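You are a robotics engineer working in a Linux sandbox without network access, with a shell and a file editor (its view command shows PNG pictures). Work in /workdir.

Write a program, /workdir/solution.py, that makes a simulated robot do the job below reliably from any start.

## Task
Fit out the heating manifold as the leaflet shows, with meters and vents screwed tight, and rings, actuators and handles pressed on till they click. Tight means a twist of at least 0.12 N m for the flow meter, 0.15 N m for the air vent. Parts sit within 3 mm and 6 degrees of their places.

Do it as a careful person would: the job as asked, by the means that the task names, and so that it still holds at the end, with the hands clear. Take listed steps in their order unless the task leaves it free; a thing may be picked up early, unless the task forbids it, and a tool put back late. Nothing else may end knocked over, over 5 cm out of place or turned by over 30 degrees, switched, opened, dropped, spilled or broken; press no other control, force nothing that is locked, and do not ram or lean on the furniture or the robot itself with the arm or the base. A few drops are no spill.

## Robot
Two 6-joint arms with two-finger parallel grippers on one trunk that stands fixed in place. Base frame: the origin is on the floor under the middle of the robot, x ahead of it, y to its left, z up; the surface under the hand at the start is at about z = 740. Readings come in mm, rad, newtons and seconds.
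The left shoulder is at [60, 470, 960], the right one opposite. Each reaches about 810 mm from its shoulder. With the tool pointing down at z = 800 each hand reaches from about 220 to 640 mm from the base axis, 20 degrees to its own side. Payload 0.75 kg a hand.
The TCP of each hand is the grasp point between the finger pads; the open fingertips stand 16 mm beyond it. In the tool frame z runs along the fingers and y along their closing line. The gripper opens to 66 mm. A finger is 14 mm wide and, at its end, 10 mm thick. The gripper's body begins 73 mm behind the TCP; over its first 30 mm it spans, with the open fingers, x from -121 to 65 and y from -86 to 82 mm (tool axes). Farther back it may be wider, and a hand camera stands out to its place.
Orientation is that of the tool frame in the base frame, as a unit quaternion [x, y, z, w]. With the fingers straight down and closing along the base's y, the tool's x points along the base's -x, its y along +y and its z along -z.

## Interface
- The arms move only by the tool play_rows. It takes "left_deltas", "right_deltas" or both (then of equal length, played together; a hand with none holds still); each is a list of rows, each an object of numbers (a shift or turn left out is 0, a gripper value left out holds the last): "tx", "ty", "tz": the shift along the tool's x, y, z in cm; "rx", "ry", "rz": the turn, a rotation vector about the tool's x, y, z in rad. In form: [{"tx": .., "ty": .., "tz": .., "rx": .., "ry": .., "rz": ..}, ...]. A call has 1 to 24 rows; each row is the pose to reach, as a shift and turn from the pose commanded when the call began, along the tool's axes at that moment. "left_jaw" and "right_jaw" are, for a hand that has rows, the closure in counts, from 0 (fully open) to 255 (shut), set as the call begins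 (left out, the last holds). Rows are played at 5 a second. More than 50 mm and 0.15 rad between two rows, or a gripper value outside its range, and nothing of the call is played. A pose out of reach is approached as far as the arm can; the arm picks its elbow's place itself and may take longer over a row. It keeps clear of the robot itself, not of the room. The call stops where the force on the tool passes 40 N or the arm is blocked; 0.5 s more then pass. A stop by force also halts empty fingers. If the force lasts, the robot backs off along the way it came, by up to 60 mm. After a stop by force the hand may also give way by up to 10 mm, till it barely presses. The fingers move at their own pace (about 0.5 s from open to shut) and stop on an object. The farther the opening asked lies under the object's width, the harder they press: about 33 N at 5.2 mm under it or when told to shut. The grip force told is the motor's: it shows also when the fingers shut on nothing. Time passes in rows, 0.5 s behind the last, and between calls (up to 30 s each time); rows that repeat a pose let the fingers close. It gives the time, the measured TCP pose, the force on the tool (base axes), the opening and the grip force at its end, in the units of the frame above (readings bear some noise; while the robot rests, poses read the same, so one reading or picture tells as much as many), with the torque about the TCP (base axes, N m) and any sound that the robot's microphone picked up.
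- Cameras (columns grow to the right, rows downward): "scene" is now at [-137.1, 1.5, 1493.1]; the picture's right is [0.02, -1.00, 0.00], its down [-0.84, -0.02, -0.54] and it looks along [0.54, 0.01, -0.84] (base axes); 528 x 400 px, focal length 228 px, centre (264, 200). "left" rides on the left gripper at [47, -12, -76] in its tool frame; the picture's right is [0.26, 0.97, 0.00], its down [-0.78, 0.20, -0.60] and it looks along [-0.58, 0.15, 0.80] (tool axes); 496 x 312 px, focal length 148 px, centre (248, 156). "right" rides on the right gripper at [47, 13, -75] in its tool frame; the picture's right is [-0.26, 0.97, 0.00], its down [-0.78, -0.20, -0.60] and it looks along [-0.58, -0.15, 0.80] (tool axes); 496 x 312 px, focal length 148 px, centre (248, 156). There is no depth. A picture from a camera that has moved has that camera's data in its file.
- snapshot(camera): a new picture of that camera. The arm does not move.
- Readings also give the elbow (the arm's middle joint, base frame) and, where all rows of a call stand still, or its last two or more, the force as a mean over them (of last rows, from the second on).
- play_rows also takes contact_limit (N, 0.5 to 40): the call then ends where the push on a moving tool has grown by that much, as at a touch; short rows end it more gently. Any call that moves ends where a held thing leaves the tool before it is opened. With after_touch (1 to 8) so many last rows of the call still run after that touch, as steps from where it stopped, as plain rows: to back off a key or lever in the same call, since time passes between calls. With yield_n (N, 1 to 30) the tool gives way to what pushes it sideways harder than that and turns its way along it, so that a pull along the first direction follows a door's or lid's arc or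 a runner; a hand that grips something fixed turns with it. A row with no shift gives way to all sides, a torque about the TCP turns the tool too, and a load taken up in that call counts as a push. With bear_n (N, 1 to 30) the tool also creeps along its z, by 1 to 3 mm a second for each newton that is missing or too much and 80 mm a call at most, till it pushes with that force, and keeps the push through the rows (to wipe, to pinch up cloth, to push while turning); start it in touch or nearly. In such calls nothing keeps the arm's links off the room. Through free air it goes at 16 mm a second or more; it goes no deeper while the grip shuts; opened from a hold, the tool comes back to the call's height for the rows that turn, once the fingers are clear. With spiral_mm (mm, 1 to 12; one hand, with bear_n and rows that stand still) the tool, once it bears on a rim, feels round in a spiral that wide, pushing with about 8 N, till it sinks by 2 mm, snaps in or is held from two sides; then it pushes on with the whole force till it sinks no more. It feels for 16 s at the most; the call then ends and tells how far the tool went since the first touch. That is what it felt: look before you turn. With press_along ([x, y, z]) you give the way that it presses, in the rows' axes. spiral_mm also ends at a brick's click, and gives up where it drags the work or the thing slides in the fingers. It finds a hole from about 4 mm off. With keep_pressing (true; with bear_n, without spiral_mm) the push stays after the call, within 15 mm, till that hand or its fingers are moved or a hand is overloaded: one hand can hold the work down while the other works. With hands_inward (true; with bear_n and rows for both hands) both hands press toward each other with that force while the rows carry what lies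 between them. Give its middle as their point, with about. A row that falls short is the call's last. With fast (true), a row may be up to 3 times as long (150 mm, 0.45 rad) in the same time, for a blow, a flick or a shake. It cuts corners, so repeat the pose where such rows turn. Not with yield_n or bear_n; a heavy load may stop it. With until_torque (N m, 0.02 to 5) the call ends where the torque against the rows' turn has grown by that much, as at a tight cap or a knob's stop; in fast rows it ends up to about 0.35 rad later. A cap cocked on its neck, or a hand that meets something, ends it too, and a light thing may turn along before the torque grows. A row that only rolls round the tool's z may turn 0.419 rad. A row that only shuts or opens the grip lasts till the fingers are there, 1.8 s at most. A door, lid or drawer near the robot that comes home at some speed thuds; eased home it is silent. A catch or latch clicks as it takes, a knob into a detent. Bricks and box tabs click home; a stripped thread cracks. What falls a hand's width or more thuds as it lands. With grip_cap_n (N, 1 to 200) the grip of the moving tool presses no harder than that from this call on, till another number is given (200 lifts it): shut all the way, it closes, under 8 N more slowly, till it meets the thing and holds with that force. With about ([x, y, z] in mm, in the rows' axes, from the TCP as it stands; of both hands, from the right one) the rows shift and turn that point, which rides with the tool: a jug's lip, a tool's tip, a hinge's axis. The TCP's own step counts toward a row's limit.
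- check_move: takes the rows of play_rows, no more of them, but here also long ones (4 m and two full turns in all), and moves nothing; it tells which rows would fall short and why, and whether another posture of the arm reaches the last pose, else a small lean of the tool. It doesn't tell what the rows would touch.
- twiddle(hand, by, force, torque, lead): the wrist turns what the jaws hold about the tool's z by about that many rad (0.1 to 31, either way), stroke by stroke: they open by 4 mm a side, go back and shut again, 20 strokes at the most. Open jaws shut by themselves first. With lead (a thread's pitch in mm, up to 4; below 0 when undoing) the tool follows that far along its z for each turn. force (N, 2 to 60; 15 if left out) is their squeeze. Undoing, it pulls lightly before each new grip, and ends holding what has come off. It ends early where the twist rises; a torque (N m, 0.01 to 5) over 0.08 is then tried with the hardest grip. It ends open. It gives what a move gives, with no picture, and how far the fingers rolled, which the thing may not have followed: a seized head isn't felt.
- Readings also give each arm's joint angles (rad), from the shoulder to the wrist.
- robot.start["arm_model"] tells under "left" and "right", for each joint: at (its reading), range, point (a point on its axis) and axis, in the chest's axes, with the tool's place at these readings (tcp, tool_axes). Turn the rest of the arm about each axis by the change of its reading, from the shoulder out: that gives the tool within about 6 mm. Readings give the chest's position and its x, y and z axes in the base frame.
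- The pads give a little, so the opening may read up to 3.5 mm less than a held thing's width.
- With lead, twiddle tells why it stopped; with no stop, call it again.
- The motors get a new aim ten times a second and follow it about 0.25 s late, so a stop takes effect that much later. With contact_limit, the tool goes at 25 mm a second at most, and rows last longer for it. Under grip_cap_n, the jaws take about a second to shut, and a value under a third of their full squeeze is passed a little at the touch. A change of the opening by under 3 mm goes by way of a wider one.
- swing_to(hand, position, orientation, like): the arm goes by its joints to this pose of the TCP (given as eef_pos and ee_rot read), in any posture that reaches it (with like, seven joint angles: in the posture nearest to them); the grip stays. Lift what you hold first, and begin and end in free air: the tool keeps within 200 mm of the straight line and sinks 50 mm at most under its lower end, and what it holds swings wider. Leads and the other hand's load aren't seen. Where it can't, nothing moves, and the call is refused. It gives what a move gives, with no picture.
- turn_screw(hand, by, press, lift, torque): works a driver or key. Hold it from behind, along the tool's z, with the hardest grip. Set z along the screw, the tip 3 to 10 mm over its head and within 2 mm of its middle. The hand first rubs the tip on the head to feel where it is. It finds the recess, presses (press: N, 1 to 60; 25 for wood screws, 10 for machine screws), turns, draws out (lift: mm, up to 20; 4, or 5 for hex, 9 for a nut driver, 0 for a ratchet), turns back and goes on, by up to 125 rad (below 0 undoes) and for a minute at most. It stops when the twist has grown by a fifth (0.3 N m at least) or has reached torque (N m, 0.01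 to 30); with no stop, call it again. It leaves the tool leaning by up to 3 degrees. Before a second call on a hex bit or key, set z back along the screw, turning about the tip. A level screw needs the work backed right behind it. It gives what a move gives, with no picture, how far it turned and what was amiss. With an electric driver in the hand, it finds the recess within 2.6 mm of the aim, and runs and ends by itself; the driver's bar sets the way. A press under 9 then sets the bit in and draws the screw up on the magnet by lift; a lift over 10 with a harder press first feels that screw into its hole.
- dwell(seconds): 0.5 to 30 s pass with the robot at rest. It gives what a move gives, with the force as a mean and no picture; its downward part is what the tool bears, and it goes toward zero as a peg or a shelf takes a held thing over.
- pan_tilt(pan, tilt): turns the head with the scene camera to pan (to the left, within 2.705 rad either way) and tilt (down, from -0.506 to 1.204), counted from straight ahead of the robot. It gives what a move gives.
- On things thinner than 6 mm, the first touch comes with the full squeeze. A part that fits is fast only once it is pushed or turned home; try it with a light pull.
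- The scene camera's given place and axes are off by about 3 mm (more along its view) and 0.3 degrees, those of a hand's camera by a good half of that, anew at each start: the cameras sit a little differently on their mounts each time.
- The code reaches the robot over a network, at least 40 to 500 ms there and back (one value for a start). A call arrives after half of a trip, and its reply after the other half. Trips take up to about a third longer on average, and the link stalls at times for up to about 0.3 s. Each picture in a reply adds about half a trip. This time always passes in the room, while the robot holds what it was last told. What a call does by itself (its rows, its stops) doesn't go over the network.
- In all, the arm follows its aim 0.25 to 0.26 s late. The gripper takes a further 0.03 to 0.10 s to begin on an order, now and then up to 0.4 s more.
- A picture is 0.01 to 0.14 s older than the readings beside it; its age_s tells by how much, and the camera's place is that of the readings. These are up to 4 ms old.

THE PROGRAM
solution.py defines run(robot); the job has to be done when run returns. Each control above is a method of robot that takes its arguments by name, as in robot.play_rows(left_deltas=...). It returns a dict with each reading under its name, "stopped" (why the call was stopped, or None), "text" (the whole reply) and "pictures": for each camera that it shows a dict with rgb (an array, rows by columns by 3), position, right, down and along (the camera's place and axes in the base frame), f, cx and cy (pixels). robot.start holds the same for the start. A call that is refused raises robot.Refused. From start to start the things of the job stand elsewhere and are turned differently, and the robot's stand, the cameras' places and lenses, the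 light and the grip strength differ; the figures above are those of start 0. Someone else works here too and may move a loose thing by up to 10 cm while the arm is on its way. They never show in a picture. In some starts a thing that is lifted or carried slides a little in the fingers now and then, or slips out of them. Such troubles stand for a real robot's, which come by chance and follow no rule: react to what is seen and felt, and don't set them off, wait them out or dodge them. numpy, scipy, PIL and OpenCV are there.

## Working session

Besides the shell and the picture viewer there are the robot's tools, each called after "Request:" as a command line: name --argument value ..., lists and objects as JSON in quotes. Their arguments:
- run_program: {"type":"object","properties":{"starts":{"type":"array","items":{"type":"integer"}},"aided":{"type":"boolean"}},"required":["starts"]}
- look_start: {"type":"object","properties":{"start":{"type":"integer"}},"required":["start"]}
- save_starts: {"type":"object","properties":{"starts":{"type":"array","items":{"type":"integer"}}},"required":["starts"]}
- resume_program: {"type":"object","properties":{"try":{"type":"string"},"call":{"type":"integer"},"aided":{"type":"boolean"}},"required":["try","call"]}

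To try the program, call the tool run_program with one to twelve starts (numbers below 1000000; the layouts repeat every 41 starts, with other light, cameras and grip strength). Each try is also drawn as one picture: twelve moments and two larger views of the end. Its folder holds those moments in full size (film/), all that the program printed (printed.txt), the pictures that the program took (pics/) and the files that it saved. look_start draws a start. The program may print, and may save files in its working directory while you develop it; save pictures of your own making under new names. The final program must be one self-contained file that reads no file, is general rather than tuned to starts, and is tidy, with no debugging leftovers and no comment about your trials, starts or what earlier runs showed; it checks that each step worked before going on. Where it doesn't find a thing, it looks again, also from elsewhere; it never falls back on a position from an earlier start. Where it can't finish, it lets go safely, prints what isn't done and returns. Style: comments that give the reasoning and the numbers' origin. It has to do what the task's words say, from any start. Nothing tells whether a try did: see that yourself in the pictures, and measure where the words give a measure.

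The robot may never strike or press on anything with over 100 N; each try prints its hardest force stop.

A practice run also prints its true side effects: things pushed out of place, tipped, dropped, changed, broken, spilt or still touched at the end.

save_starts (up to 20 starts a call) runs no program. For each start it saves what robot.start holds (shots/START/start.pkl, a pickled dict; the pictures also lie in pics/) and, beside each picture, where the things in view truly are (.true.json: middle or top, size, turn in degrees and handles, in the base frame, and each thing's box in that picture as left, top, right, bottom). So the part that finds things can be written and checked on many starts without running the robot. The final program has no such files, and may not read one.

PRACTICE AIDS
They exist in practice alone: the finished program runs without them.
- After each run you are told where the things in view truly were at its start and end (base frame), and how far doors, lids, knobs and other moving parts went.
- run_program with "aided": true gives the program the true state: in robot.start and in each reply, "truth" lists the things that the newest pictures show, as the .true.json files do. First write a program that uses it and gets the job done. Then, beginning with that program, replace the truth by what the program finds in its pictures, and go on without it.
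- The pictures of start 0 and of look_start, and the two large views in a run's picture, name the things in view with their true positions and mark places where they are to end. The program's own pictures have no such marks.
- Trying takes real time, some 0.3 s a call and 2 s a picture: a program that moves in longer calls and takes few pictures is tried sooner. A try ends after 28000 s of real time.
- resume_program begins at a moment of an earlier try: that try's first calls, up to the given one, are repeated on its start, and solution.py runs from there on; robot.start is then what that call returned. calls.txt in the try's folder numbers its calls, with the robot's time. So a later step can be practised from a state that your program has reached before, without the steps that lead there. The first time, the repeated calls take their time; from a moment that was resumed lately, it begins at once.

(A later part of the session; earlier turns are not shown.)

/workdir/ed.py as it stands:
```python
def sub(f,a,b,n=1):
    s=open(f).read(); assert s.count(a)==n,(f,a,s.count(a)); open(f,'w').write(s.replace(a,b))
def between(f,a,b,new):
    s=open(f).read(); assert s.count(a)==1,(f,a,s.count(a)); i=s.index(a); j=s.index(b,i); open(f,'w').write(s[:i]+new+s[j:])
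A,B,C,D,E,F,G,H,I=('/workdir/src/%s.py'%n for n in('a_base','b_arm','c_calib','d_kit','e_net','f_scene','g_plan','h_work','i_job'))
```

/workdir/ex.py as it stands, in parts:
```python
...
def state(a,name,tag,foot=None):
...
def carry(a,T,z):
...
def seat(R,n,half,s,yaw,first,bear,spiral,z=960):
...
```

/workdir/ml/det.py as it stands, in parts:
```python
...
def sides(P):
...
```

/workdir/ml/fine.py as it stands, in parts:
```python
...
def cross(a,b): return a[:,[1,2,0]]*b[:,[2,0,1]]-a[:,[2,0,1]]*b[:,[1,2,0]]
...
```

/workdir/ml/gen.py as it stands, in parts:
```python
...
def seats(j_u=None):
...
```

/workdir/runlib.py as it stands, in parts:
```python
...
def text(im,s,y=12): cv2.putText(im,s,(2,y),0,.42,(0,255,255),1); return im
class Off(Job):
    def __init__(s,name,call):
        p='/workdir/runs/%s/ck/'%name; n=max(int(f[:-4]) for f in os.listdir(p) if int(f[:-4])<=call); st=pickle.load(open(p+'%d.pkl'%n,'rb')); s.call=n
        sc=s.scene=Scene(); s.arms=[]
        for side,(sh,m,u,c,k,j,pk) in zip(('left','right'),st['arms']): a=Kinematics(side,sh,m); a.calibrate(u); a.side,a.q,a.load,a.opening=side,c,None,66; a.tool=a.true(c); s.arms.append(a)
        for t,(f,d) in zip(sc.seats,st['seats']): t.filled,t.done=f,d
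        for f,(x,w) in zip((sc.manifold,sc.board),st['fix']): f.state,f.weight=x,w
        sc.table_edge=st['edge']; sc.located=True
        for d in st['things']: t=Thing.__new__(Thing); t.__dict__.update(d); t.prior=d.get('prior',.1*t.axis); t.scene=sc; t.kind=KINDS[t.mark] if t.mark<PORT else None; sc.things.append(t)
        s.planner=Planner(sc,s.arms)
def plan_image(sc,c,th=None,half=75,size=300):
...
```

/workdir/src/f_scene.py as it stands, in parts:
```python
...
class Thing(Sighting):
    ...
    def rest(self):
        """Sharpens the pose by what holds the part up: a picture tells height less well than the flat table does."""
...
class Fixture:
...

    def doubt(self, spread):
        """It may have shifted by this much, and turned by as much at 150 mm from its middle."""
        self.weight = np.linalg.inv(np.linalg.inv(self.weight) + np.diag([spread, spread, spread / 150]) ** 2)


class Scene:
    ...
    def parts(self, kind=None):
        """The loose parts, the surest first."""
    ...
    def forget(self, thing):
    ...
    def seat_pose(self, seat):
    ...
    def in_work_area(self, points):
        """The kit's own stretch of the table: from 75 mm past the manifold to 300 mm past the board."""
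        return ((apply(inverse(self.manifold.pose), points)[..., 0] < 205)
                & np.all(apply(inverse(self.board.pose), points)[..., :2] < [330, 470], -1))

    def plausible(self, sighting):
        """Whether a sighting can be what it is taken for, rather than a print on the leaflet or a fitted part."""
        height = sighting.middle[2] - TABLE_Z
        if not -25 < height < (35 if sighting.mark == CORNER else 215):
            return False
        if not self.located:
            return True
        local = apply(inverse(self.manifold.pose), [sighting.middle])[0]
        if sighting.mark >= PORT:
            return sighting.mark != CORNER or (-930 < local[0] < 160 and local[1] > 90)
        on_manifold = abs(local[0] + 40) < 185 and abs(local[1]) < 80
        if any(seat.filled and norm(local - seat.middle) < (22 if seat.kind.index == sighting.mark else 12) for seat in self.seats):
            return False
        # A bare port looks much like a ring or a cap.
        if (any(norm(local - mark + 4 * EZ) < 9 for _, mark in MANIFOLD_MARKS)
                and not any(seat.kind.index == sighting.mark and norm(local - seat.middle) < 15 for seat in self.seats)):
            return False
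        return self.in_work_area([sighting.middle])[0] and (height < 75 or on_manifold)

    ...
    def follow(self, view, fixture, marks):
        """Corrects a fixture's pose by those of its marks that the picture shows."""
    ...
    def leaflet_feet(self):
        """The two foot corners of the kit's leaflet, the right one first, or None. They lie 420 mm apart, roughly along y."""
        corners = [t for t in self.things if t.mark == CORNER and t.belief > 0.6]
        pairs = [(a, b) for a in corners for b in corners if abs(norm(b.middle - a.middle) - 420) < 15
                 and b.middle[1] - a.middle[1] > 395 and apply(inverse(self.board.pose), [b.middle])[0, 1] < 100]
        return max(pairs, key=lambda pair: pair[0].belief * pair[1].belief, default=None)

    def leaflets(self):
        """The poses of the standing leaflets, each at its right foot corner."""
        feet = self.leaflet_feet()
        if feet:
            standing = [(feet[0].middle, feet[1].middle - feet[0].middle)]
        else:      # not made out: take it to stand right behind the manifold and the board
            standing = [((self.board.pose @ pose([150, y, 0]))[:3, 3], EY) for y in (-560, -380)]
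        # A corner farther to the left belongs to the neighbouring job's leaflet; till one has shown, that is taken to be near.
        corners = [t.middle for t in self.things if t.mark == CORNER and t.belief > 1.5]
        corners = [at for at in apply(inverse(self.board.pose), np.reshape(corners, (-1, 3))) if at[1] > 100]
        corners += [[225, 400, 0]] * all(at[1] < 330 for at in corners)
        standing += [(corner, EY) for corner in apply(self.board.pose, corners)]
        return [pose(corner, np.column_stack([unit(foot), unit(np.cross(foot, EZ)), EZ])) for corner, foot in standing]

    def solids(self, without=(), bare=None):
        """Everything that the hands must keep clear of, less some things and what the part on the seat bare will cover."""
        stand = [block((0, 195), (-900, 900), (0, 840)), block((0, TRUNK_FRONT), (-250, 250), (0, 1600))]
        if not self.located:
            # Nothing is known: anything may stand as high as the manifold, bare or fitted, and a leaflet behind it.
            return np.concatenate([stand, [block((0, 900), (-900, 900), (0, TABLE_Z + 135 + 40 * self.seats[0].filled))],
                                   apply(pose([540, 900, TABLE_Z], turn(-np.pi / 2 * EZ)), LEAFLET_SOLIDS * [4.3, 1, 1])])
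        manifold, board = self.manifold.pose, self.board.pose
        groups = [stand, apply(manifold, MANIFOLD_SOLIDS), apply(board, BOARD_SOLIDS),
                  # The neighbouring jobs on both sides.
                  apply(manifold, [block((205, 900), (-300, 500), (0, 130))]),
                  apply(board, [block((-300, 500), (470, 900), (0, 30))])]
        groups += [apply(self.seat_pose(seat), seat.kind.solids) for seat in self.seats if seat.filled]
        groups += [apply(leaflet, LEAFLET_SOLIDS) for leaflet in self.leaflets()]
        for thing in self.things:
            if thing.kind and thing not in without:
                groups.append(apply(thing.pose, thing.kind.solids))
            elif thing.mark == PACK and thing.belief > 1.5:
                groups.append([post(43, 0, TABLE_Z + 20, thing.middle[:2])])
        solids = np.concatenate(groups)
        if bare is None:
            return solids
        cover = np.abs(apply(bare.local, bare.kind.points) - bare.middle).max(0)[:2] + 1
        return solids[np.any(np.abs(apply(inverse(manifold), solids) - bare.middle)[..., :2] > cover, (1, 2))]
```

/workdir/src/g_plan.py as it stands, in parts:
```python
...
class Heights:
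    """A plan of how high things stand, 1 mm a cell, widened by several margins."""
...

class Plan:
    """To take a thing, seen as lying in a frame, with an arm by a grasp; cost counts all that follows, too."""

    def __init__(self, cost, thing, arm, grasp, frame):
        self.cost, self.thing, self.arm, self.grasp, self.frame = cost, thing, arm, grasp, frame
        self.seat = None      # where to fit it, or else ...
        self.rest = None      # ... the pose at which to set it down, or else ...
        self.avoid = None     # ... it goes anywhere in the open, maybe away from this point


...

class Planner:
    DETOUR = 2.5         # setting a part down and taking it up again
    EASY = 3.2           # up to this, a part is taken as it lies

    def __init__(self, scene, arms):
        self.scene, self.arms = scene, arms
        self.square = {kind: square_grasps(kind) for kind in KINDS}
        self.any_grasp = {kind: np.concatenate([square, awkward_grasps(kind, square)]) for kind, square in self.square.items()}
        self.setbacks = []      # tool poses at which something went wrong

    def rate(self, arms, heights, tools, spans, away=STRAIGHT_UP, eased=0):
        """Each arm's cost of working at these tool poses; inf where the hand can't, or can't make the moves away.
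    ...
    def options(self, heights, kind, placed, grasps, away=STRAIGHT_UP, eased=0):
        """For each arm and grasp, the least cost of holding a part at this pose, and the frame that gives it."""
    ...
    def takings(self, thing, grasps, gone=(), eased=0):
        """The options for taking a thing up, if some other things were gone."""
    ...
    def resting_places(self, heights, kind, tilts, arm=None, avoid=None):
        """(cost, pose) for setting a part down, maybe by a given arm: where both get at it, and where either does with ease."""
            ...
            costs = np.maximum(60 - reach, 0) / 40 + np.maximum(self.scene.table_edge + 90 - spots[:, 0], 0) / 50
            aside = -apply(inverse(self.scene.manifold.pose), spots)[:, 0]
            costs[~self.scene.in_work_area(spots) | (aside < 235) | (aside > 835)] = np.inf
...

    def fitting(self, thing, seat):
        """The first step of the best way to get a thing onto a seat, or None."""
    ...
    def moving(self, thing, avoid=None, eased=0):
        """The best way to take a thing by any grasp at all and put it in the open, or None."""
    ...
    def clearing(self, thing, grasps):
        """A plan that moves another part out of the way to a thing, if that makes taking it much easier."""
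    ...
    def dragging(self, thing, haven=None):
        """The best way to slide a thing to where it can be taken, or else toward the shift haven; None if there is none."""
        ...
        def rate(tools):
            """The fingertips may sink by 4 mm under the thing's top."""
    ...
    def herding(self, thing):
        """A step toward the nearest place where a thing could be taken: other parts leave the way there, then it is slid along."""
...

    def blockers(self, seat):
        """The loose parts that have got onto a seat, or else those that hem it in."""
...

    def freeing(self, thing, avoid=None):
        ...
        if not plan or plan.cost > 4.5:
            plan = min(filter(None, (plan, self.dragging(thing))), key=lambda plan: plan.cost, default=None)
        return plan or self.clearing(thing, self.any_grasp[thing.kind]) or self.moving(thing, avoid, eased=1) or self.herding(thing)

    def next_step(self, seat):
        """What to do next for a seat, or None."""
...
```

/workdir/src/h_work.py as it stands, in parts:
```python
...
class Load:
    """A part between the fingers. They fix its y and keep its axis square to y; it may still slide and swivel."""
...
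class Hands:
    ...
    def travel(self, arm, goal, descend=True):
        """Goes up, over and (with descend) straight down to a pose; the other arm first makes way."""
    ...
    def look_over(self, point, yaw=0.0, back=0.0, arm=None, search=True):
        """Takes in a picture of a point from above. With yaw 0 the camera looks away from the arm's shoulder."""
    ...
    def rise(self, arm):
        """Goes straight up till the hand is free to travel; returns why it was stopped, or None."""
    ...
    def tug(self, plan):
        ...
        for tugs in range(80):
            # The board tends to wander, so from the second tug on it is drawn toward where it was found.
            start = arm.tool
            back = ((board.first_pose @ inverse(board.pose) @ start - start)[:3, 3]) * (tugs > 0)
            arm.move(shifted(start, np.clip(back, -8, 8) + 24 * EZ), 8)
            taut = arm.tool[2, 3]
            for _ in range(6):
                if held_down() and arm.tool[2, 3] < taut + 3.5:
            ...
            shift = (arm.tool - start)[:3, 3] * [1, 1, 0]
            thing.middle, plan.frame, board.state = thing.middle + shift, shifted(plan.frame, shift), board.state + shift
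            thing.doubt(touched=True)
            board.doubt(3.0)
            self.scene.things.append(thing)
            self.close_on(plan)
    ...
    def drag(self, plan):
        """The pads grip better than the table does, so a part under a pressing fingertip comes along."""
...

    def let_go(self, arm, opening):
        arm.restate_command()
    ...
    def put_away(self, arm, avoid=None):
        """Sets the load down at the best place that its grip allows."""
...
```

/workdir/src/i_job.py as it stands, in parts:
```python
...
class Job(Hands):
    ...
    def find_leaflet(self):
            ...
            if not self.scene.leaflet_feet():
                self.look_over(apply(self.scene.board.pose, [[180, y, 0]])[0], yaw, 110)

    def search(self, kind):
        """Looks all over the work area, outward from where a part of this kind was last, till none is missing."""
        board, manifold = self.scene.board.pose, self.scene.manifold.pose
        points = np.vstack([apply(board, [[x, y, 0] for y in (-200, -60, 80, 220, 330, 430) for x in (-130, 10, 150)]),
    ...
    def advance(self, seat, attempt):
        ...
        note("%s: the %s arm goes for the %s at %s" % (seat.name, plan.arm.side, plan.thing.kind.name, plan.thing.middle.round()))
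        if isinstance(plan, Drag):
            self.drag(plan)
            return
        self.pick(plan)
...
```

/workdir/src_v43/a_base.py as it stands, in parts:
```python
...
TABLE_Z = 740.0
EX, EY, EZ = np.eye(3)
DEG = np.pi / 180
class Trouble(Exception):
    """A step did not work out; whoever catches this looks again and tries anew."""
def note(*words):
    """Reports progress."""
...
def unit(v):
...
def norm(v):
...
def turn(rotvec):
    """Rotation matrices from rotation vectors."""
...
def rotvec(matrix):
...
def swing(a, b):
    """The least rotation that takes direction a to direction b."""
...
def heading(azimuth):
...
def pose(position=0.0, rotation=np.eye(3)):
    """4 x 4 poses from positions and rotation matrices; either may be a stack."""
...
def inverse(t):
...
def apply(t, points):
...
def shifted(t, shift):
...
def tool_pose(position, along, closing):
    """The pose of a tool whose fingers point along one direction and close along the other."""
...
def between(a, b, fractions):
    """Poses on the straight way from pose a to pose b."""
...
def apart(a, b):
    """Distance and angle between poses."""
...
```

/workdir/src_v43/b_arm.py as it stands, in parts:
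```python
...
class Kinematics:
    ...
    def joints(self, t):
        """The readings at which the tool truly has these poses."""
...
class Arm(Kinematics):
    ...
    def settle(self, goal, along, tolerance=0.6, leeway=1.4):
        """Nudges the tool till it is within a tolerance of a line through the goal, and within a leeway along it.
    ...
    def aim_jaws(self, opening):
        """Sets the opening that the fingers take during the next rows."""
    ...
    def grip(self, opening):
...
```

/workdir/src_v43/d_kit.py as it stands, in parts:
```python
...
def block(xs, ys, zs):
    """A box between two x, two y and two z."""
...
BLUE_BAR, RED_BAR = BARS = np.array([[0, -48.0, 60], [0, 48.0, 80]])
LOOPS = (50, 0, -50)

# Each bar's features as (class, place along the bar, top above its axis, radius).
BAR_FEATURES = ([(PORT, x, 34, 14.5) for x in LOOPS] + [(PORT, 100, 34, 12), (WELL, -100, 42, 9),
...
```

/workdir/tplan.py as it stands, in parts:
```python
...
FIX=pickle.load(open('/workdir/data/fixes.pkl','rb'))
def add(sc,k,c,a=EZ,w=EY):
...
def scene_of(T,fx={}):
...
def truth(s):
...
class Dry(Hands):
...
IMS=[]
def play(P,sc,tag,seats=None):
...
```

```bash
cd /workdir; rm -rf src_v44; cp -r src src_v44; cat > x1.py <<'EOF'
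from ed import *
sub(F,'''        return ((apply(inverse(self.manifold.pose), points)[..., 0] < 205)
                & np.all(apply(inverse(self.board.pose), points)[..., :2] < [330, 470], -1))''','''        return ((apply(inverse(self.manifold.first_pose), points)[..., 0] < 205)
                & np.all(apply(inverse(self.board.first_pose), points)[..., :2] < [330, 470], -1))''')
sub(F,'''        local = apply(inverse(self.manifold.pose), [sighting.middle])[0]
        if sighting.mark >= PORT:
            return sighting.mark != CORNER or (-930 < local[0] < 160 and local[1] > 90)
''','''        if sighting.mark >= PORT:
            x, y, _ = apply(inverse(self.manifold.first_pose), [sighting.middle])[0]
            return sighting.mark != CORNER or (-930 < x < 160 and y > 90)
        local = apply(inverse(self.manifold.pose), [sighting.middle])[0]
''')
sub(F,"apply(inverse(self.board.pose), [b.middle])[0, 1] < 100]","apply(inverse(self.board.first_pose), [b.middle])[0, 1] < 100]")
sub(F,'''        feet = self.leaflet_feet()
        if feet:''','''        feet, board = self.leaflet_feet(), self.board.first_pose
        if feet:''')
sub(F,"[((self.board.pose @ pose([150, y, 0]))[:3, 3], EY) for y in (-560, -380)]","[(corner, EY) for corner in apply(board, [[150, -560, 0], [150, -380, 0]])]")
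sub(F,"apply(inverse(self.board.pose), np.reshape(corners, (-1, 3)))","apply(inverse(board), np.reshape(corners, (-1, 3)))")
sub(F,"for corner in apply(self.board.pose, corners)]","for corner in apply(board, corners)]")
sub(F,'''    def solids(self, without=(), bare=None):
        """Everything that the hands must keep clear of, less some things and what the part on the seat bare will cover."""
''','''    def solids(self, without=(), bare=None, move=np.eye(4)):
        """Everything that the hands must keep clear of, if the manifold made a move.

        Left out are some things, and what the part on the seat bare will cover.
        """
''')
sub(F,'''        manifold, board = self.manifold.pose, self.board.pose
        groups = [stand, apply(manifold, MANIFOLD_SOLIDS), apply(board, BOARD_SOLIDS),
                  # The neighbouring jobs on both sides.
                  apply(manifold, [block((205, 900), (-300, 500), (0, 130))]),
                  apply(board, [block((-300, 500), (470, 900), (0, 30))])]
        groups += [apply(self.seat_pose(seat), seat.kind.solids) for seat in self.seats if seat.filled]
''','''        manifold = move @ self.manifold.pose
        groups = [stand, apply(manifold, MANIFOLD_SOLIDS), apply(self.board.pose, BOARD_SOLIDS),
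                  # The neighbouring jobs on both sides.
                  apply(self.manifold.first_pose, [block((205, 900), (-300, 500), (0, 130))]),
                  apply(self.board.first_pose, [block((-300, 500), (470, 900), (0, 30))])]
        groups += [apply(manifold @ seat.local, seat.kind.solids) for seat in self.seats if seat.filled]
''')
sub(F,'''    def doubt(self, spread):
        """It may have shifted''','''    def carry(self, move, spread):
        """Notes that it has been slid on the table by about this move."""
        self.state = np.append((move @ self.pose)[:2, 3], self.state[2] + rotvec(move[:3, :3])[2])
        self.doubt(spread)

    def doubt(self, spread):
        """It may have shifted''')
sub(G,"aside = -apply(inverse(self.scene.manifold.pose), spots)[:, 0]","aside = -apply(inverse(self.scene.manifold.first_pose), spots)[:, 0]")
sub(I,"apply(self.scene.board.pose, [[180, y, 0]])","apply(self.scene.board.first_pose, [[180, y, 0]])")
sub(I,"board, manifold = self.scene.board.pose, self.scene.manifold.pose","board, manifold = self.scene.board.first_pose, self.scene.manifold.first_pose")
sub(G,'''class Plan:
''','''def swung(manifold, at, shifts):
    """The moves that the manifold makes when a point of it is drawn along these shifts.

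    Friction holds its middle back, so it also turns; its feet bear some 115 mm from that middle.
    """
    lever = at - apply(manifold, [MANIFOLD_MIDDLE])[0]
    yaws = np.cross(lever, shifts)[..., 2:] / (norm(lever[:2]) ** 2 + 115 ** 2)
    return pose(at + shifts, turn(yaws * EZ)) @ pose(-at)


class Plan:
''')
sub(G,'''class Planner:
''','''class Swing(Drag):
    """To take the manifold by a bar, at a tool pose, and draw that along by a shift, so that a thing can be got at."""


class Planner:
''')
sub(D,'''LOOPS = (50, 0, -50)
''','''LOOPS = (50, 0, -50)
MANIFOLD_MIDDLE = np.array([-30.0, 0, 0])
''')
sub(G,'''    def blockers(self, seat):''','''    def swinging(self, thing):
        """A step toward drawing the manifold's inlet end out of the hand's way to a thing, or None."""
        scene, manifold, grasps = self.scene, self.scene.manifold.pose, self.any_grasp[thing.kind]
        at, loose = apply(manifold, [BLUE_BAR + [-168, 0, 6]])[0], scene.parts()
        corners = apply(manifold, MANIFOLD_SOLIDS.reshape(-1, 3))

        def ease(move):
            heights = Heights(scene.solids(loose, move=move))
            return (self.options(heights, thing.kind, thing.pose, grasps)[0] + grasps["cost"]).min()

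        def clearance(other, move):
            return norm((apply(move, corners) - other.middle)[:, :2]).min()

        sunk = pose(-500 * EZ)      # as if there were no manifold
        if thing.middle[2] > TABLE_Z + 60 or not ease(sunk) + 1.5 < min(ease(np.eye(4)), self.EASY + 2.5):
            return None
        shifts = np.array([reach * heading(azimuth * DEG) for reach in (45, 65, 85) for azimuth in range(0, 360, 20)])
        moves, fixed = swung(manifold, at, shifts), Heights(scene.solids(loose, move=sunk))
        # It stays well within the 50 mm and 30 degrees that a thing may be out of place, and clear of what stands fixed.
        distances, rotations = apart(moves @ manifold @ pose(MANIFOLD_MIDDLE), scene.manifold.first_pose @ pose(MANIFOLD_MIDDLE))
        allowed = (distances < 42) & (rotations < 22 * DEG) & (fixed.gap(apply(moves, corners), 3) > -3)
        # The soft arm gives some 10 mm before the manifold slides.
        costs = [ease(swung(manifold, at, shift - 10 * unit(shift))) + norm(shift) / 100 if good else np.inf
                 for shift, good in zip(shifts, allowed & (shifts @ unit(at - thing.middle) > 0))]
        if not min(costs) < self.EASY + 2:
            return None
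        shift, move = shifts[np.argmin(costs)], moves[np.argmin(costs)]
        for other in loose:
            plan = other is not thing and clearance(other, move) < min(60, clearance(other, np.eye(4))) and self.moving(other, at)
            if plan:
                return plan
        tools = np.array([tool_pose(at, turn(lean * manifold[:3, 1]) @ -EZ, side * manifold[:3, 1])
                          for lean in np.linspace(-0.6, 0.6, 7) for side in (-1, 1)])
        costs = sum(self.rate(self.arms, Heights(scene.solids(move=m)), m @ tools, FULL_OPENING - 7, eased=1) for m in (np.eye(4), move))
        k, i = np.unravel_index(costs.argmin(), costs.shape)
        return Swing(costs[k, i], thing, self.arms[k], tools[i], shift) if np.isfinite(costs[k, i]) else None

    def blockers(self, seat):''')
between(G,'''            plan = min(filter(None, (plan, self.dragging(thing)))''','''    def next_step''','''            # Dragging comes last, as the fingertip often slides off.
            plan = (self.clearing(thing, self.any_grasp[thing.kind]) or self.swinging(thing)
                    or min(filter(None, (plan, self.dragging(thing))), key=lambda plan: plan.cost, default=None))
        return plan or self.moving(thing, avoid, eased=1) or self.herding(thing)

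''')
sub(H,'''            start = arm.tool
            back = ((board.first_pose @ inverse(board.pose) @ start - start)[:3, 3]) * (tugs > 0)
            arm.move(shifted(start, np.clip(back, -8, 8) + 24 * EZ), 8)
''','''            start = arm.tool
            back = board.first_pose @ inverse(board.pose) @ start
            share = (tugs > 0) / max(1, *np.divide(apart(start, back), (8, 0.05)))
            arm.move(shifted(between(start, back, np.array([share]))[0], 24 * EZ), 8)
''')
sub(H,"so from the second tug on it is drawn toward where it was found.","so from the second tug on it is drawn up to 8 mm and 3 degrees back.")
sub(H,'''            thing.middle, plan.frame, board.state = thing.middle + shift, shifted(plan.frame, shift), board.state + shift
            thing.doubt(touched=True)
            board.doubt(3.0)
''','''            thing.middle, plan.frame = thing.middle + shift, shifted(plan.frame, shift)
            thing.doubt(touched=True)
            board.carry(pose(shift), 4.0)
''')
sub(H,'''    def let_go(self, arm, opening):''','''    def swing(self, plan):
        """Draws the manifold's inlet end aside, with a hand that turns along with it."""
        arm, manifold = plan.arm, self.scene.manifold
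        hold = inverse(manifold.pose) @ plan.start
        self.planner.setbacks.append(plan.start)
        arm.aim_jaws(FULL_OPENING)
        self.travel(arm, plan.start, descend=False)
        self.aim(arm, True)
        self.travel(arm, manifold.pose @ hold)
        arm.settle(manifold.pose @ hold, EZ, 1.0)
        arm.grip(0)
        start = arm.tool
        if not 22 < arm.opening < 48:
            raise Trouble("the fingers missed the manifold's bar")
        arm.follow(arm.joints(swung(manifold.pose, start[:3, 3], np.linspace(0, 1, 20)[1:, None] * plan.shift) @ start))
        manifold.carry(swung(manifold.pose, start[:3, 3], (arm.tool - start)[:3, 3] * [1, 1, 0]), 10.0)
        note("swung", arm.opening, arm.force, plan.shift, (arm.tool - start)[:3, 3], manifold.state * [1, 1, 57.3])  # DEV
        self.let_go(arm, FULL_OPENING)
        self.rise(arm)
        self.aim(arm, True)
        self.look_over(apply(manifold.pose, [[0, 0, 100]])[0], 0.0, 60, arm, search=False)
        note("seen", manifold.agreeing, manifold.state * [1, 1, 57.3])  # DEV

    def let_go(self, arm, opening):''')
sub(I,'''        if isinstance(plan, Drag):
            self.drag(plan)
''','''        if isinstance(plan, Drag):
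            (self.swing if isinstance(plan, Swing) else self.drag)(plan)
''')
sub('/workdir/runlib.py',"f.state,f.weight=x,w","f.state,f.weight=x,w; f.first_pose=f.pose")
EOF
python x1.py; cat tplan.py | cut -c1-250; sed -n '/^def pose/,/^def pointing/p' src/a_base.py
```

```text
"""offline: plans for every layout from the truth"""
from runlib import *
import f_scene
f_scene.Eyes=lambda:None
FIX=pickle.load(open('/workdir/data/fixes.pkl','rb'))
def add(sc,k,c,a=EZ,w=EY):
    s=Sighting(k,c,a,w,.5,.01); s.seen=3; t=Thing(s,sc,5*np.asarray(a)); t.belief=3; sc.things.append(t); return t
def scene_of(T,fx={}):
    sc=Scene(); b=[t for t in T if t['name']=='manifold kit board'][0]['centre']; sc.board.state=np.array([b[0]-.5,b[1],0]); sc.manifold.state=np.array([b[0]-.5,b[1]-437,-np.pi/2]); sc.table_edge=b[0]-202; sc.located=True
    for t in T:
        c=np.array(t['centre'],float)
        if t['name'] in NAMES:
            k=NAMES.index(t['name']); w=heading(np.array(t['yaw']*DEG)); a=turn(w*t['tilt']*DEG)@EZ
            if tuple(t['centre']) in fx:
                P=fx[tuple(t['centre'])][0]
                if k not in(6,7) or t['tilt']<80: a,w=P[:3,2],P[:3,1]
                elif a@P[:3,2]<0: a=-a
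            add(sc,k,c,a,w)
        elif 'pack' in t['name']: add(sc,PACK,c)
        elif t['name']=='manifold leaflet':
            a=t['yaw']*DEG; e,bb=heading(np.array(a)),heading(np.array(a+np.pi/2))
            for g in(1,-1): add(sc,CORNER,c*[1,1,0]-g*e*210-bb*96.5+740*EZ,g*e)
    return sc
def truth(s):
    D=pickle.load(open('/workdir/data/A%d.pkl'%s,'rb')); T=[]
    for t in D['first']+[t for v in D['views'] for t in v['truth']]:
        if not any(t['name']==u['name'] and norm(np.subtract(t['centre'],u['centre']))<6 for u in T): T.append(t)
    arms=[Kinematics(s,*a) for s,a in zip(('left','right'),D['arms'])]
    for a,n in zip(arms,('left','right')): a.side=n
    return arms,T
class Dry(Hands):
    def __init__(s,P): s.planner,s.scene=P,P.scene
    def set_down(s,arm,rest): s.rest=rest
IMS=[]
def play(P,sc,tag,seats=None):
    o=[]; D=Dry(P)
    for seat in seats or sc.seats:
        for n in range(8):
            if not sc.parts(seat.kind): o.append('none'); break
            p=P.next_step(seat)
            if p is None:
                th=sc.parts(seat.kind)[0]; o.append('\n  FAIL %s %s tilt %.0f %s\n'%(seat.name,th.middle-sc.board.pose[:3,3],angle(th.axis,EZ)/DEG,why(P,sc,th))); IMS.append(text(plan_image(sc,th.middle,th,110),tag)); sc.forget(th); break
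            if isinstance(p,Drag):
                th=p.thing; o.append('[DRAG %s %s %s %.1f]'%(th.kind.name,p.shift.round(),p.start[:3,2].round(1),p.cost)); IMS.append(text(plan_image(sc,th.middle,th,110),tag+' drag')); sc.forget(th); add(sc,th.mark,th.middle+p.shift-10*unit(p.shift)
            th=p.thing; g=p.grasp; name='%s%s%d:%.1f'%(th.kind.name[-6:-2].strip(),p.arm.side[0].upper(),round(angle(g['held'][:3,2],-EZ)/DEG),p.cost)
            if p.seat is None and p.rest is None and p.avoid is None: IMS.append(text(plan_image(sc,th.middle,th,110),tag+' rescue'))
            sc.forget(th)
            if p.seat: o.append(name+'.' if p.cost>3.2 else '.'); break
            if p.rest is None:
                p.arm.load=Load(th.kind,inverse(g['held']),g['width'],5); D.put_away(p.arm,p.avoid); p.rest=D.rest
                o.append('[%s %s%+.0f>%d]'%('RESCUE' if p.avoid is None else 'CLEAR',name,g['span']-g['width'],round(angle(p.rest[:3,2],EZ)/DEG)))
            else: o.append(name+'>%d'%round(angle(p.rest[:3,2],EZ)/DEG) if p.cost>7.5 or angle(p.rest[:3,2],EZ)>.1 else '>')
            add(sc,th.mark,p.rest[:3,3],p.rest[:3,2],p.rest[:3,1])
        else: o.append('LOOP')
        seat.filled=True
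    return ''.join(x if len(x)==1 else ' '+x+' ' for x in o)
if __name__=='__main__':
    P=None
    for s in map(int,sys.argv[1:]):
        arms,T=truth(s); sc=scene_of(T,FIX[s]); t0=time.process_time()
        if P is None: P=Planner(sc,arms); print({k.name:(len(P.square[k]),len(g)) for k,g in P.any_grasp.items()},time.process_time()-t0)
        P.scene,P.arms=sc,arms; o=play(P,sc,str(s))
        print(s,sc.board.state[:2],'%.0fs'%(time.process_time()-t0),o,flush=True)
        if IMS: grid(IMS,5,'v/fail.png')
def pose(position=0.0, rotation=np.eye(3)):
    """4 x 4 poses from positions and rotation matrices; either may be a stack."""
    position, rotation = np.asarray(position, float), np.asarray(rotation)
    t = np.zeros(np.broadcast_shapes(position.shape[:-1], rotation.shape[:-2]) + (4, 4))
    t[..., :3, :3], t[..., :3, 3], t[..., 3, 3] = rotation, position, 1
    return t


def inverse(t):
    back = np.swapaxes(t[..., :3, :3], -1, -2)
    return pose(-(back @ t[..., :3, 3:])[..., 0], back)


def apply(t, points):
    return np.asarray(points) @ np.swapaxes(t[..., :3, :3], -1, -2) + t[..., None, :3, 3]


def shifted(t, shift):
    return pose(t[..., :3, 3] + shift, t[..., :3, :3])


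def tool_pose(position, along, closing):
    """The pose of a tool whose fingers point along one direction and close along the other."""
    z, y = np.broadcast_arrays(unit(along), closing)
    x = unit(np.cross(y, z))
    return pose(position, np.stack([x, np.cross(z, x), z], -1))


def pointing_down(position, yaw=0.0, lean=(0.0, 0.0)):
```

```bash
cd /workdir; python - <<'EOF'
from ed import *
T='/workdir/tplan.py'
sub(T,"sc.table_edge=b[0]-202; sc.located=True","sc.table_edge=b[0]-202; sc.located=True; sc.board.first_pose=sc.board.pose; sc.manifold.first_pose=sc.manifold.pose")
sub(T,"            if isinstance(p,Drag):\n","""            if isinstance(p,Swing):
                m=sc.manifold; m.weight=np.eye(3); m.carry(swung(m.pose,p.start[:3,3],p.shift-10*unit(p.shift)),1); o.append('[SWING %s %s %s %.1f -> %s %.0f]'%(p.thing.kind.name,p.arm.side,p.shift.round(),p.cost,(m.pose-m.first_pose)[:2,3].round(),apart(m.pose,m.first_pose)[1]/DEG)); IMS.append(text(plan_image(sc,p.thing.middle,p.thing,220),tag+' swing')); continue
            if isinstance(p,Drag):
""")
EOF
grep -n "^def between" -A8 src/a_base.py; grep -n "^def apart" -A6 src/a_base.py; (python t77.py 043_start402 74 > x1.txt 2>&1 &) ; python t77.py 043_start390 74; sleep 5; cat x1.txt
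```

```text
100:def between(a, b, fractions):
101-    """Poses on the straight way from pose a to pose b."""
102-    s = np.asarray(fractions, float)[:, None]
103-    return pose(a[:3, 3] + s * (b[:3, 3] - a[:3, 3]),
104-                a[:3, :3] @ turn(s * rotvec(a[:3, :3].T @ b[:3, :3])))
105-
106-
107-def apart(a, b):
108-    """Distance and angle between poses."""
107:def apart(a, b):
108-    """Distance and angle between poses."""
109-    trace = np.sum(a[..., :3, :3] * b[..., :3, :3], (-1, -2))
110-    return norm(a[..., :3, 3] - b[..., :3, 3]), np.arccos(np.clip((trace - 1) / 2, -1, 1))
..>.>.>.>.>.>.>.>.>.>.>.>... [SWING blue handle right [-80. -29.   0.] 0.7 -> [-20.  -3.] 18]  handR32:3.4. ... 25.063926946
>. inseL80:10.2>81 >. [CLEAR handR0:0.1+0>0]  [CLEAR k riR0:0.0+0>0]  [SWING valve insert right [-65.   0.   0.] 0.7 -> [-20.  15.] 13]  inseR96:18.0>81  inseL88:11.7>81 >..>.>.>.>...... et cL40:3.9.  18.316025719000002
```

```bash
cd /workdir; (python tplan.py $(seq 100 120) > x1.txt 2>&1 &) ; python tplan.py $(seq 121 140) > x2.txt 2>&1; while pgrep -f tplan.py >/dev/null; do sleep 2; done; cat x1.txt x2.txt | grep -v "^{" | python -c "
import sys,re
for l in sys.stdin:
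    k=re.findall(r'\[(?:SWING|DRAG|RESCUE)[^\]]*(?:\][^\[\]]*\[[^\]]*\][^\[\]]*)?\]|FAIL.*|LOOP|Error.*',l)
    if k: print(l[:3],[x[:70] for x in k])
"
```

```text
100 ['[RESCUE metR104:1.8+0>104]']
101 ['[DRAG red handle [-38. -14.   0.] [ 0.  0. -1.] 3.8]']
103 ['[SWING blue handle right [-80. -29.   0.] 0.7 -> [-21.  -2.] 18]']
107 ['[SWING red handle right [-50. -42.   0.] 0.7 -> [ -7. -21.] 12]']
112 ['[RESCUE handL90:2.8+0>90]']
114 ['[RESCUE handR90:2.8+0>90]']
115 ['[SWING valve insert right [-65.   0.   0.] 0.7 -> [-20.  14.] 13]']
118 ['[SWING blue handle right [-50. -42.   0.] 0.7 -> [ -7. -21.] 12]', '[RESCUE et cL0:3.1+0>0]']
119 ['[RESCUE handL90:2.7+0>90]', '[SWING inlet cap right [-61. -22.   0.] 0.7 -> [-14.  -3.] 13]']
120 ['LOOP', '[DRAG inlet cap [31. 26.  0.] [ 0.6 -0.4 -0.7] 16.1]', '[DRAG inlet cap [-23. 128.   0.] [ 0.6 -0.6 -0.6] 6.4]']
121 ['[SWING lock ring right [-50. -42.   0.] 0.7 -> [ -7. -21.] 12]', '[RESCUE handR90:2.6+0>90]']
Fil ["Error: [Errno 2] No such file or directory: '/workdir/data/A126.pkl'"]
```

```bash
cd /workdir; grep -h "^120\|^107\|^119\|^121\|^118" x1.txt x2.txt | cut -c1-900; ls runs | grep -v "^0[0-2]" | tr '\n' ' '
```

```text
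107 [501.5  95. ] 23s .>.>..>. [CLEAR tuatL16:0.1+0>0] >..>.>.>.>.>....>. handR32:3.4.  [SWING red handle right [-50. -42.   0.] 0.7 -> [ -7. -21.] 12] . et cR56:3.4. >.
118 [451.5  95. ] 22s .>.>...>.>.>.>..>.>....>. [SWING blue handle right [-50. -42.   0.] 0.7 -> [ -7. -21.] 12] .>.. [RESCUE et cL0:3.1+0>0] .
119 [451.5 145. ] 27s .. metL104:9.9>95 ...>.>.>.>.>.>.>..>.>.. [RESCUE handL90:2.7+0>90] >.>. et cL48:6.0.  [SWING inlet cap right [-61. -22.   0.] 0.7 -> [-14.  -3.] 13] >.
120 [501.5  95. ] 37s ..>...>.>.>.>.>.>.>.>.>.. [CLEAR handR0:0.0+0>0]  [CLEAR handR24:0.7+0>0]  [CLEAR handR0:0.0+0>0]  [CLEAR handR0:0.0+0>0]  [CLEAR handR0:0.0+0>0]  [CLEAR handR0:0.0+0>0]  [CLEAR handR0:0.0+0>0]  [CLEAR handR0:0.0+0>0]  LOOP .. et cL32:8.8>90 . [DRAG inlet cap [31. 26.  0.] [ 0.6 -0.4 -0.7] 16.1]  [DRAG inlet cap [-23. 128.   0.] [ 0.6 -0.6 -0.6] 6.4]  et cL40:4.2. 
121 [451.5 145. ] 27s .. metL104:7.7>95 .>.>. [SWING lock ring right [-50. -42.   0.] 0.7 -> [ -7. -21.] 12] .>.>.>..>.>..>..>. [RESCUE handR90:2.6+0>90]  handL88:11.5>90 >.>. et cL40:3.3. .
030_start126 030_start130 030_start131 031_start134 031_start135 031_start136 031_start137 031_start138 031_start139 031_start140 031_start223 031_start225 031_start228 031_start229 031_start232 032_start177 032_start178 033_start167 033_start168 033_start169 033_start171 033_start172 033_start173 033_start175 033_start179 033_start180 033_start269 033_start270 033_start273 034_start101 034_start134 034_start135 034_start137 034_start138 034_start139 034_start169 034_start175 034_start225 034_start228 034_start229 034_start232 035_start118 035_start169 036_start169 037_start169 038_start169 039_start169 040_start118 041_start118 042_start175 042_start328 042_start333 042_start357 042_start358 042_start359 042_start360 042_start361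 042_start362 042_start363 042_start364 042_start365 043_start369 043_start374 043_start383 043_start390 043_start402 043_start405 043_start443 043_start446 
```

```bash
cd /workdir; python tplan.py 120 >/dev/null; python -c "
import cv2; im=cv2.imread('v/fail.png'); print(im.shape)"
```

```text
(300, 1500, 3)
```

View /workdir/v/fail.png

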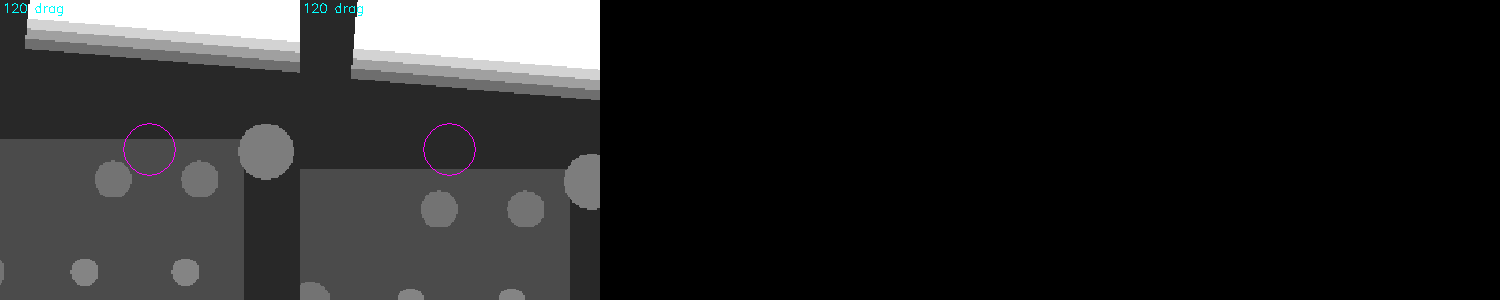

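```bash
cd /workdir; cat > t82.py <<'EOF'
from tplan import *
arms,T=truth(120); sc=scene_of(T,FIX[120]); P=Planner(sc,arms); D=Dry(P)
print(play(P,sc,'',sc.seats[:15])); seat=sc.seats[15]; th=sc.parts(THERMOMETER)[0]; print(th.middle,th.axis)
for n in range(4):
    e=lambda g,gone:(P.takings(th,g,gone)[0]+g['cost']).min()
    print([(t.kind.name,t.middle.round().tolist()) for t in sc.parts() if t is not th])
    print('square',e(P.square[THERMOMETER],[]),e(P.square[THERMOMETER],sc.parts()),'any',e(P.any_grasp[THERMOMETER],[]),e(P.any_grasp[THERMOMETER],sc.parts()))
    f=P.fitting(th,seat); print('fitting',f and f.cost,'swing',(lambda s:s and (type(s),s.cost))(P.swinging(th)))
    p=P.next_step(seat); t=p.thing; g=p.grasp; sc.forget(t); p.arm.load=Load(t.kind,inverse(g['held']),g['width'],5); D.put_away(p.arm,p.avoid); add(sc,t.mark,D.rest[:3,3],D.rest[:3,2],D.rest[:3,1]); print(t.kind.name,t.middle.round(),'->',D.rest[:3,3].round())
EOF
python t82.py
```

```text
..>...>.>.>.>.>.>.>.>.>..
[626. -93. 757.] [0. 0. 1.]
[('inlet cap', [664.0, 243.0, 750.0]), ('inlet cap', [628.0, -7.0, 764.0]), ('blue handle', [401.0, -105.0, 750.0]), ('red handle', [476.0, -104.0, 750.0])]
square inf inf any inf inf
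fitting None swing (<class 'g_plan.Plan'>, np.float64(0.030056676593305964))
blue handle [ 401. -105.  750.] -> [408. -34. 764.]
[('inlet cap', [664.0, 243.0, 750.0]), ('inlet cap', [628.0, -7.0, 764.0]), ('red handle', [476.0, -104.0, 750.0]), ('blue handle', [408.0, -34.0, 764.0])]
square inf inf any inf inf
fitting None swing (<class 'g_plan.Plan'>, np.float64(0.722183455533554))
red handle [ 476. -104.  750.] -> [ 344. -106.  750.]
[('inlet cap', [664.0, 243.0, 750.0]), ('inlet cap', [628.0, -7.0, 764.0]), ('blue handle', [408.0, -34.0, 764.0]), ('red handle', [344.0, -106.0, 750.0])]
square inf inf any inf inf
fitting None swing (<class 'g_plan.Plan'>, np.float64(0.026502516980782126))
red handle [ 344. -106.  750.] -> [ 344. -106.  750.]
[('inlet cap', [664.0, 243.0, 750.0]), ('inlet cap', [628.0, -7.0, 764.0]), ('blue handle', [408.0, -34.0, 764.0]), ('red handle', [344.0, -106.0, 750.0])]
square inf inf any inf inf
fitting None swing (<class 'g_plan.Plan'>, np.float64(0.0055585659568501734))
red handle [ 344. -106.  750.] -> [ 344. -106.  750.]
```

```bash
cd /workdir; cat > x1.py <<'EOF'
from ed import *
between(G,'''    def swinging(self, thing):''','''        tools = np.array([tool_pose(at, turn(lean''','''    def swinging(self, thing):
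        """A step toward drawing the manifold's inlet end out of the hand's way to a thing, or None."""
        scene, manifold, grasps = self.scene, self.scene.manifold.pose, self.any_grasp[thing.kind]
        at, loose, body = apply(manifold, [BLUE_BAR + [-168, 0, 6]])[0], scene.parts(), apply(manifold, MANIFOLD_SOLIDS)

        def ease(move):
            heights = Heights(scene.solids(loose, move=move))
            return (self.options(heights, thing.kind, thing.pose, grasps)[0] + grasps["cost"]).min()

        sunk = pose(-500 * EZ)      # as if there were no manifold
        if thing.middle[2] > TABLE_Z + 60 or not ease(sunk) + 1.5 < min(ease(np.eye(4)), self.EASY + 2.5):
            return None
        shifts = np.array([reach * heading(azimuth * DEG) for reach in (45, 65, 85) for azimuth in range(0, 360, 20)])
        moves, fixed, own = swung(manifold, at, shifts), Heights(scene.solids(loose, move=sunk)), Heights(body)
        # It stays well within the 50 mm and 30 degrees that a thing may be out of place, and clear of what stands fixed.
        distances, rotations = apart(moves @ manifold @ pose(MANIFOLD_MIDDLE), scene.manifold.first_pose @ pose(MANIFOLD_MIDDLE))
        allowed = (distances < 42) & (rotations < 22 * DEG) & (fixed.gap(apply(moves, body.reshape(-1, 3)), 3) > -3)
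        met = np.array([own.gap(apply(inverse(moves) @ t.pose, t.kind.points), 2) < -3 for t in loose])
        # The soft arm gives some 10 mm before the manifold slides.
        costs = met.sum(0) + [ease(swung(manifold, at, shift - 10 * unit(shift))) + norm(shift) / 100 if good else np.inf
                              for shift, good in zip(shifts, allowed & (shifts @ unit(at - thing.middle) > 0))]
        best = costs.argmin()
        if not costs[best] < self.EASY + 2 + met[:, best].sum():
            return None
        plan = next(filter(None, (self.moving(t, at) for t, is_met in zip(loose, met[:, best]) if is_met)), None)
        if plan:
            return plan
        shift, move = shifts[best], moves[best]
''')
EOF
python x1.py; (python tplan.py 120 107 119 > x1.txt 2>&1 &) ; python tplan.py 121 103 115 > x2.txt 2>&1; while pgrep -f tplan.py >/dev/null; do sleep 2; done; cat x1.txt x2.txt | grep -v "^{" | cut -c1-700
```

```text
120 [501.5  95. ] 26s ..>...>.>.>.>.>.>.>.>.>.. [SWING thermometer right [-65.   0.   0.] 0.7 -> [-20.  14.] 13] .. [SWING red handle right [ 23. -39.   0.] 0.7 -> [ -1. -15.] 13] .> et cR56:3.5.  [DRAG inlet cap [ 43. -74.   0.] [ 0.5  0.6 -0.7] 6.0]  et cR48:3.7. 
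107 [501.5  95. ] 25s .>.>..>. [CLEAR tuatL16:0.1+0>0] >..>.>.>.>.>....>. handR32:3.4.  [SWING red handle right [-50. -42.   0.] 0.7 -> [ -7. -21.] 12] . et cR56:3.4. >.
119 [451.5 145. ] 27s .. metL104:9.9>95 ...>.>.>.>.>.>.>..>.>.. [RESCUE handL90:2.7+0>90] >.>. et cL48:6.0.  [SWING inlet cap right [-61. -22.   0.] 0.7 -> [-14.  -3.] 13] >.
121 [451.5 145. ] 27s .. metL104:7.7>95 .>.>. [SWING lock ring right [-50. -42.   0.] 0.7 -> [ -7. -21.] 12] .>.>.>..>.>..>..>. [RESCUE handR90:2.6+0>90]  handL88:11.5>90 >.>. et cL40:3.3. .
103 [501.5 145. ] 25s ..>.>.>.>.>.>.>.>.>.>.>.>... [SWING blue handle right [-80. -29.   0.] 0.7 -> [-21.  -2.] 18]  handR32:3.2. ...
115 [451.5 145. ] 33s >.>.>..>.>.>. inseL72:10.3>81 >. [SWING valve insert right [-65.   0.   0.] 0.7 -> [-20.  14.] 13]  inseR104:12.0>81 >..>.>.>.>...... et cL48:3.7. 
```

```bash
cd /workdir; cat solution.py
```

```text
import sys; sys.path.insert(0,'/workdir')
import exp_hard
from devrun import go
def run(robot): go(robot,limit=900,practice=True)
```

Request:
run_program --starts '[390,402]' --aided true

```text
start 390: the program ran to its end; ended at 977 s after 455 calls; force stops 0; side effects: none; picture: runs/044_start390/film.png
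truly, at the start (base frame, mm): valve insert middle [516.0, 261.0, 769.0], turned 59.0 degrees; valve insert middle [370.0, 361.0, 755.0], turned 87.0 degrees; dial thermometer middle [351.0, -40.0, 757.0], turned -115.0 degrees; inlet cap middle [359.0, 287.0, 759.0], turned 90.0 degrees; dial thermometer middle [484.0, -44.0, 757.0], turned 57.0 degrees; inlet cap middle [456.0, 74.0, 764.0], turned -168.0 degrees; flow meter middle [470.0, 280.0, 792.0], turned 156.0 degrees; lock ring middle [601.0, 368.0, 746.0], turned 4.0 degrees; valve actuator middle [677.0, 227.0, 766.0], turned -51.0 degrees; flow meter middle [355.0, 87.0, 776.0], turned -130.0 degrees; lock ring middle [550.0, 193.0, 760.0], turned -109.0 degrees; valve actuator middle [414.0, 202.0, 780.0], turned -21.0 degrees; flow meter middle [449.0, 18.0, 790.0], turned -12.0 degrees; lock ring middle [508.0, 351.0, 746.0], turned -140.0 degrees; valve actuator middle [604.0, 133.0, 780.0], turned -90.0 degrees; air vent middle [684.0, 299.0, 773.0], turned -133.0 degrees
truly, at the end (base frame, mm): valve insert middle [507.0, 107.0, 769.0], turned 87.0 degrees; valve insert middle [516.0, 261.0, 769.0], turned 59.0 degrees; valve insert middle [370.0, 361.0, 755.0], turned 87.0 degrees; dial thermometer middle [351.0, -40.0, 757.0], turned -115.0 degrees; inlet cap middle [359.0, 287.0, 759.0], turned 90.0 degrees; dial thermometer middle [484.0, -44.0, 757.0], turned 57.0 degrees; inlet cap middle [456.0, 74.0, 764.0], turned -168.0 degrees; flow meter middle [470.0, 280.0, 792.0], turned 156.0 degrees; lock ring middle [601.0, 368.0, 746.0], turned 4.0 degrees; valve actuator middle [677.0, 227.0, 766.0], turned -51.0 degrees; flow meter middle [355.0, 87.0, 776.0], turned -130.0 degrees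; lock ring middle [550.0, 193.0, 760.0], turned -109.0 degrees; valve actuator middle [414.0, 202.0, 780.0], turned -21.0 degrees; flow meter middle [449.0, 18.0, 790.0], turned -12.0 degrees; lock ring middle [508.0, 351.0, 746.0], turned -140.0 degrees; valve actuator middle [604.0, 133.0, 780.0], turned -90.0 degrees
truly, parts that move: brown site box right inner wall turns from 90 (shut) to 0 (open) degrees: 0 at the start, 0 to 0 on the way, 0 at the end; brown site box right wall top turns from 90 (shut) to 0 (open) degrees: 0 at the start, 0 to 0 on the way, 0 at the end; brown site box right front ear turns from 90 (shut) to 0 (open) degrees: -0 at the start, -0 to -0 on the way, -0 at the end; brown site box right back ear turns from 90 (shut) to 0 (open) degrees: 0 at the start, 0 to 0 on the way, 0 at the end; brown site box right outer wall turns from 90 (shut) to 0 (open) degrees: 0 at the start, 0 to 0 on the way, 0 at the end; brown site box front wall turns from 90 (shut) to 0 (open) degrees: 0 at the start, 0 to 0 on the way, 0 at the end; brown site box right lid wing turns from 90 (shut) to 0 (open) degrees: 0 at the start, 0 to 0 on the way, 0 at the end; brown site box lid turns from 90 (shut) to 0 (open) degrees: -0 at the start, -0 to -0 on the way, -0 at the end

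start 402: the program ran to its end; ended at 444 s after 209 calls; force stops 0; side effects: none; picture: runs/044_start402/film.png
truly, at the start (base frame, mm): valve insert middle [299.0, 78.0, 751.0], turned -111.0 degrees; valve insert middle [445.0, 284.0, 769.0], turned 176.0 degrees; valve insert middle [585.0, -106.0, 751.0], turned -179.0 degrees; dial thermometer middle [488.0, 90.0, 773.0], turned -90.0 degrees; inlet cap middle [628.0, 239.0, 750.0], turned 178.0 degrees; dial thermometer middle [422.0, 9.0, 771.0], turned 84.0 degrees; inlet cap middle [305.0, -2.0, 758.0], turned 89.0 degrees; flow meter middle [461.0, 331.0, 776.0], turned -64.0 degrees; lock ring middle [338.0, 338.0, 746.0], turned -70.0 degrees; valve actuator middle [609.0, 336.0, 766.0], turned 38.0 degrees; flow meter middle [402.0, 307.0, 790.0], turned -28.0 degrees; lock ring middle [406.0, -57.0, 746.0], turned 102.0 degrees; valve actuator middle [539.0, 217.0, 780.0], turned 59.0 degrees; flow meter middle [395.0, 362.0, 776.0], turned 65.0 degrees; lock ring middle [310.0, 172.0, 754.0], turned 89.0 degrees; valve actuator middle [508.0, -57.0, 766.0], turned -121.0 degrees
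truly, at the end (base frame, mm): valve insert middle [299.0, 78.0, 751.0], turned -111.0 degrees; valve insert middle [445.0, 284.0, 769.0], turned 176.0 degrees; valve insert middle [367.0, -272.0, 836.0], turned 109.0 degrees; dial thermometer middle [488.0, 90.0, 773.0], turned -90.0 degrees; inlet cap middle [628.0, 239.0, 750.0], turned 178.0 degrees; dial thermometer middle [422.0, 9.0, 771.0], turned 84.0 degrees; inlet cap middle [305.0, -2.0, 758.0], turned 89.0 degrees; flow meter middle [461.0, 331.0, 776.0], turned -64.0 degrees; lock ring middle [338.0, 338.0, 746.0], turned -70.0 degrees; valve actuator middle [609.0, 336.0, 766.0], turned 38.0 degrees; flow meter middle [402.0, 307.0, 790.0], turned -28.0 degrees; lock ring middle [406.0, -57.0, 746.0], turned 102.0 degrees; valve actuator middle [539.0, 217.0, 780.0], turned 59.0 degrees; flow meter middle [395.0, 362.0, 776.0], turned 65.0 degrees; lock ring middle [310.0, 172.0, 754.0], turned 89.0 degrees; valve actuator middle [508.0, -57.0, 766.0], turned -121.0 degrees
truly, parts that move: brown site box right inner wall turns from 90 (shut) to 0 (open) degrees: 0 at the start, 0 to 0 on the way, 0 at the end; brown site box right wall top turns from 90 (shut) to 0 (open) degrees: 0 at the start, 0 to 0 on the way, 0 at the end; brown site box right outer wall turns from 90 (shut) to 0 (open) degrees: 0 at the start, 0 to 0 on the way, 0 at the end; brown site box right back ear turns from 90 (shut) to 0 (open) degrees: 0 at the start, 0 to 0 on the way, 0 at the end; brown site box front wall turns from 90 (shut) to 0 (open) degrees: 0 at the start, 0 to 0 on the way, 0 at the end
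```

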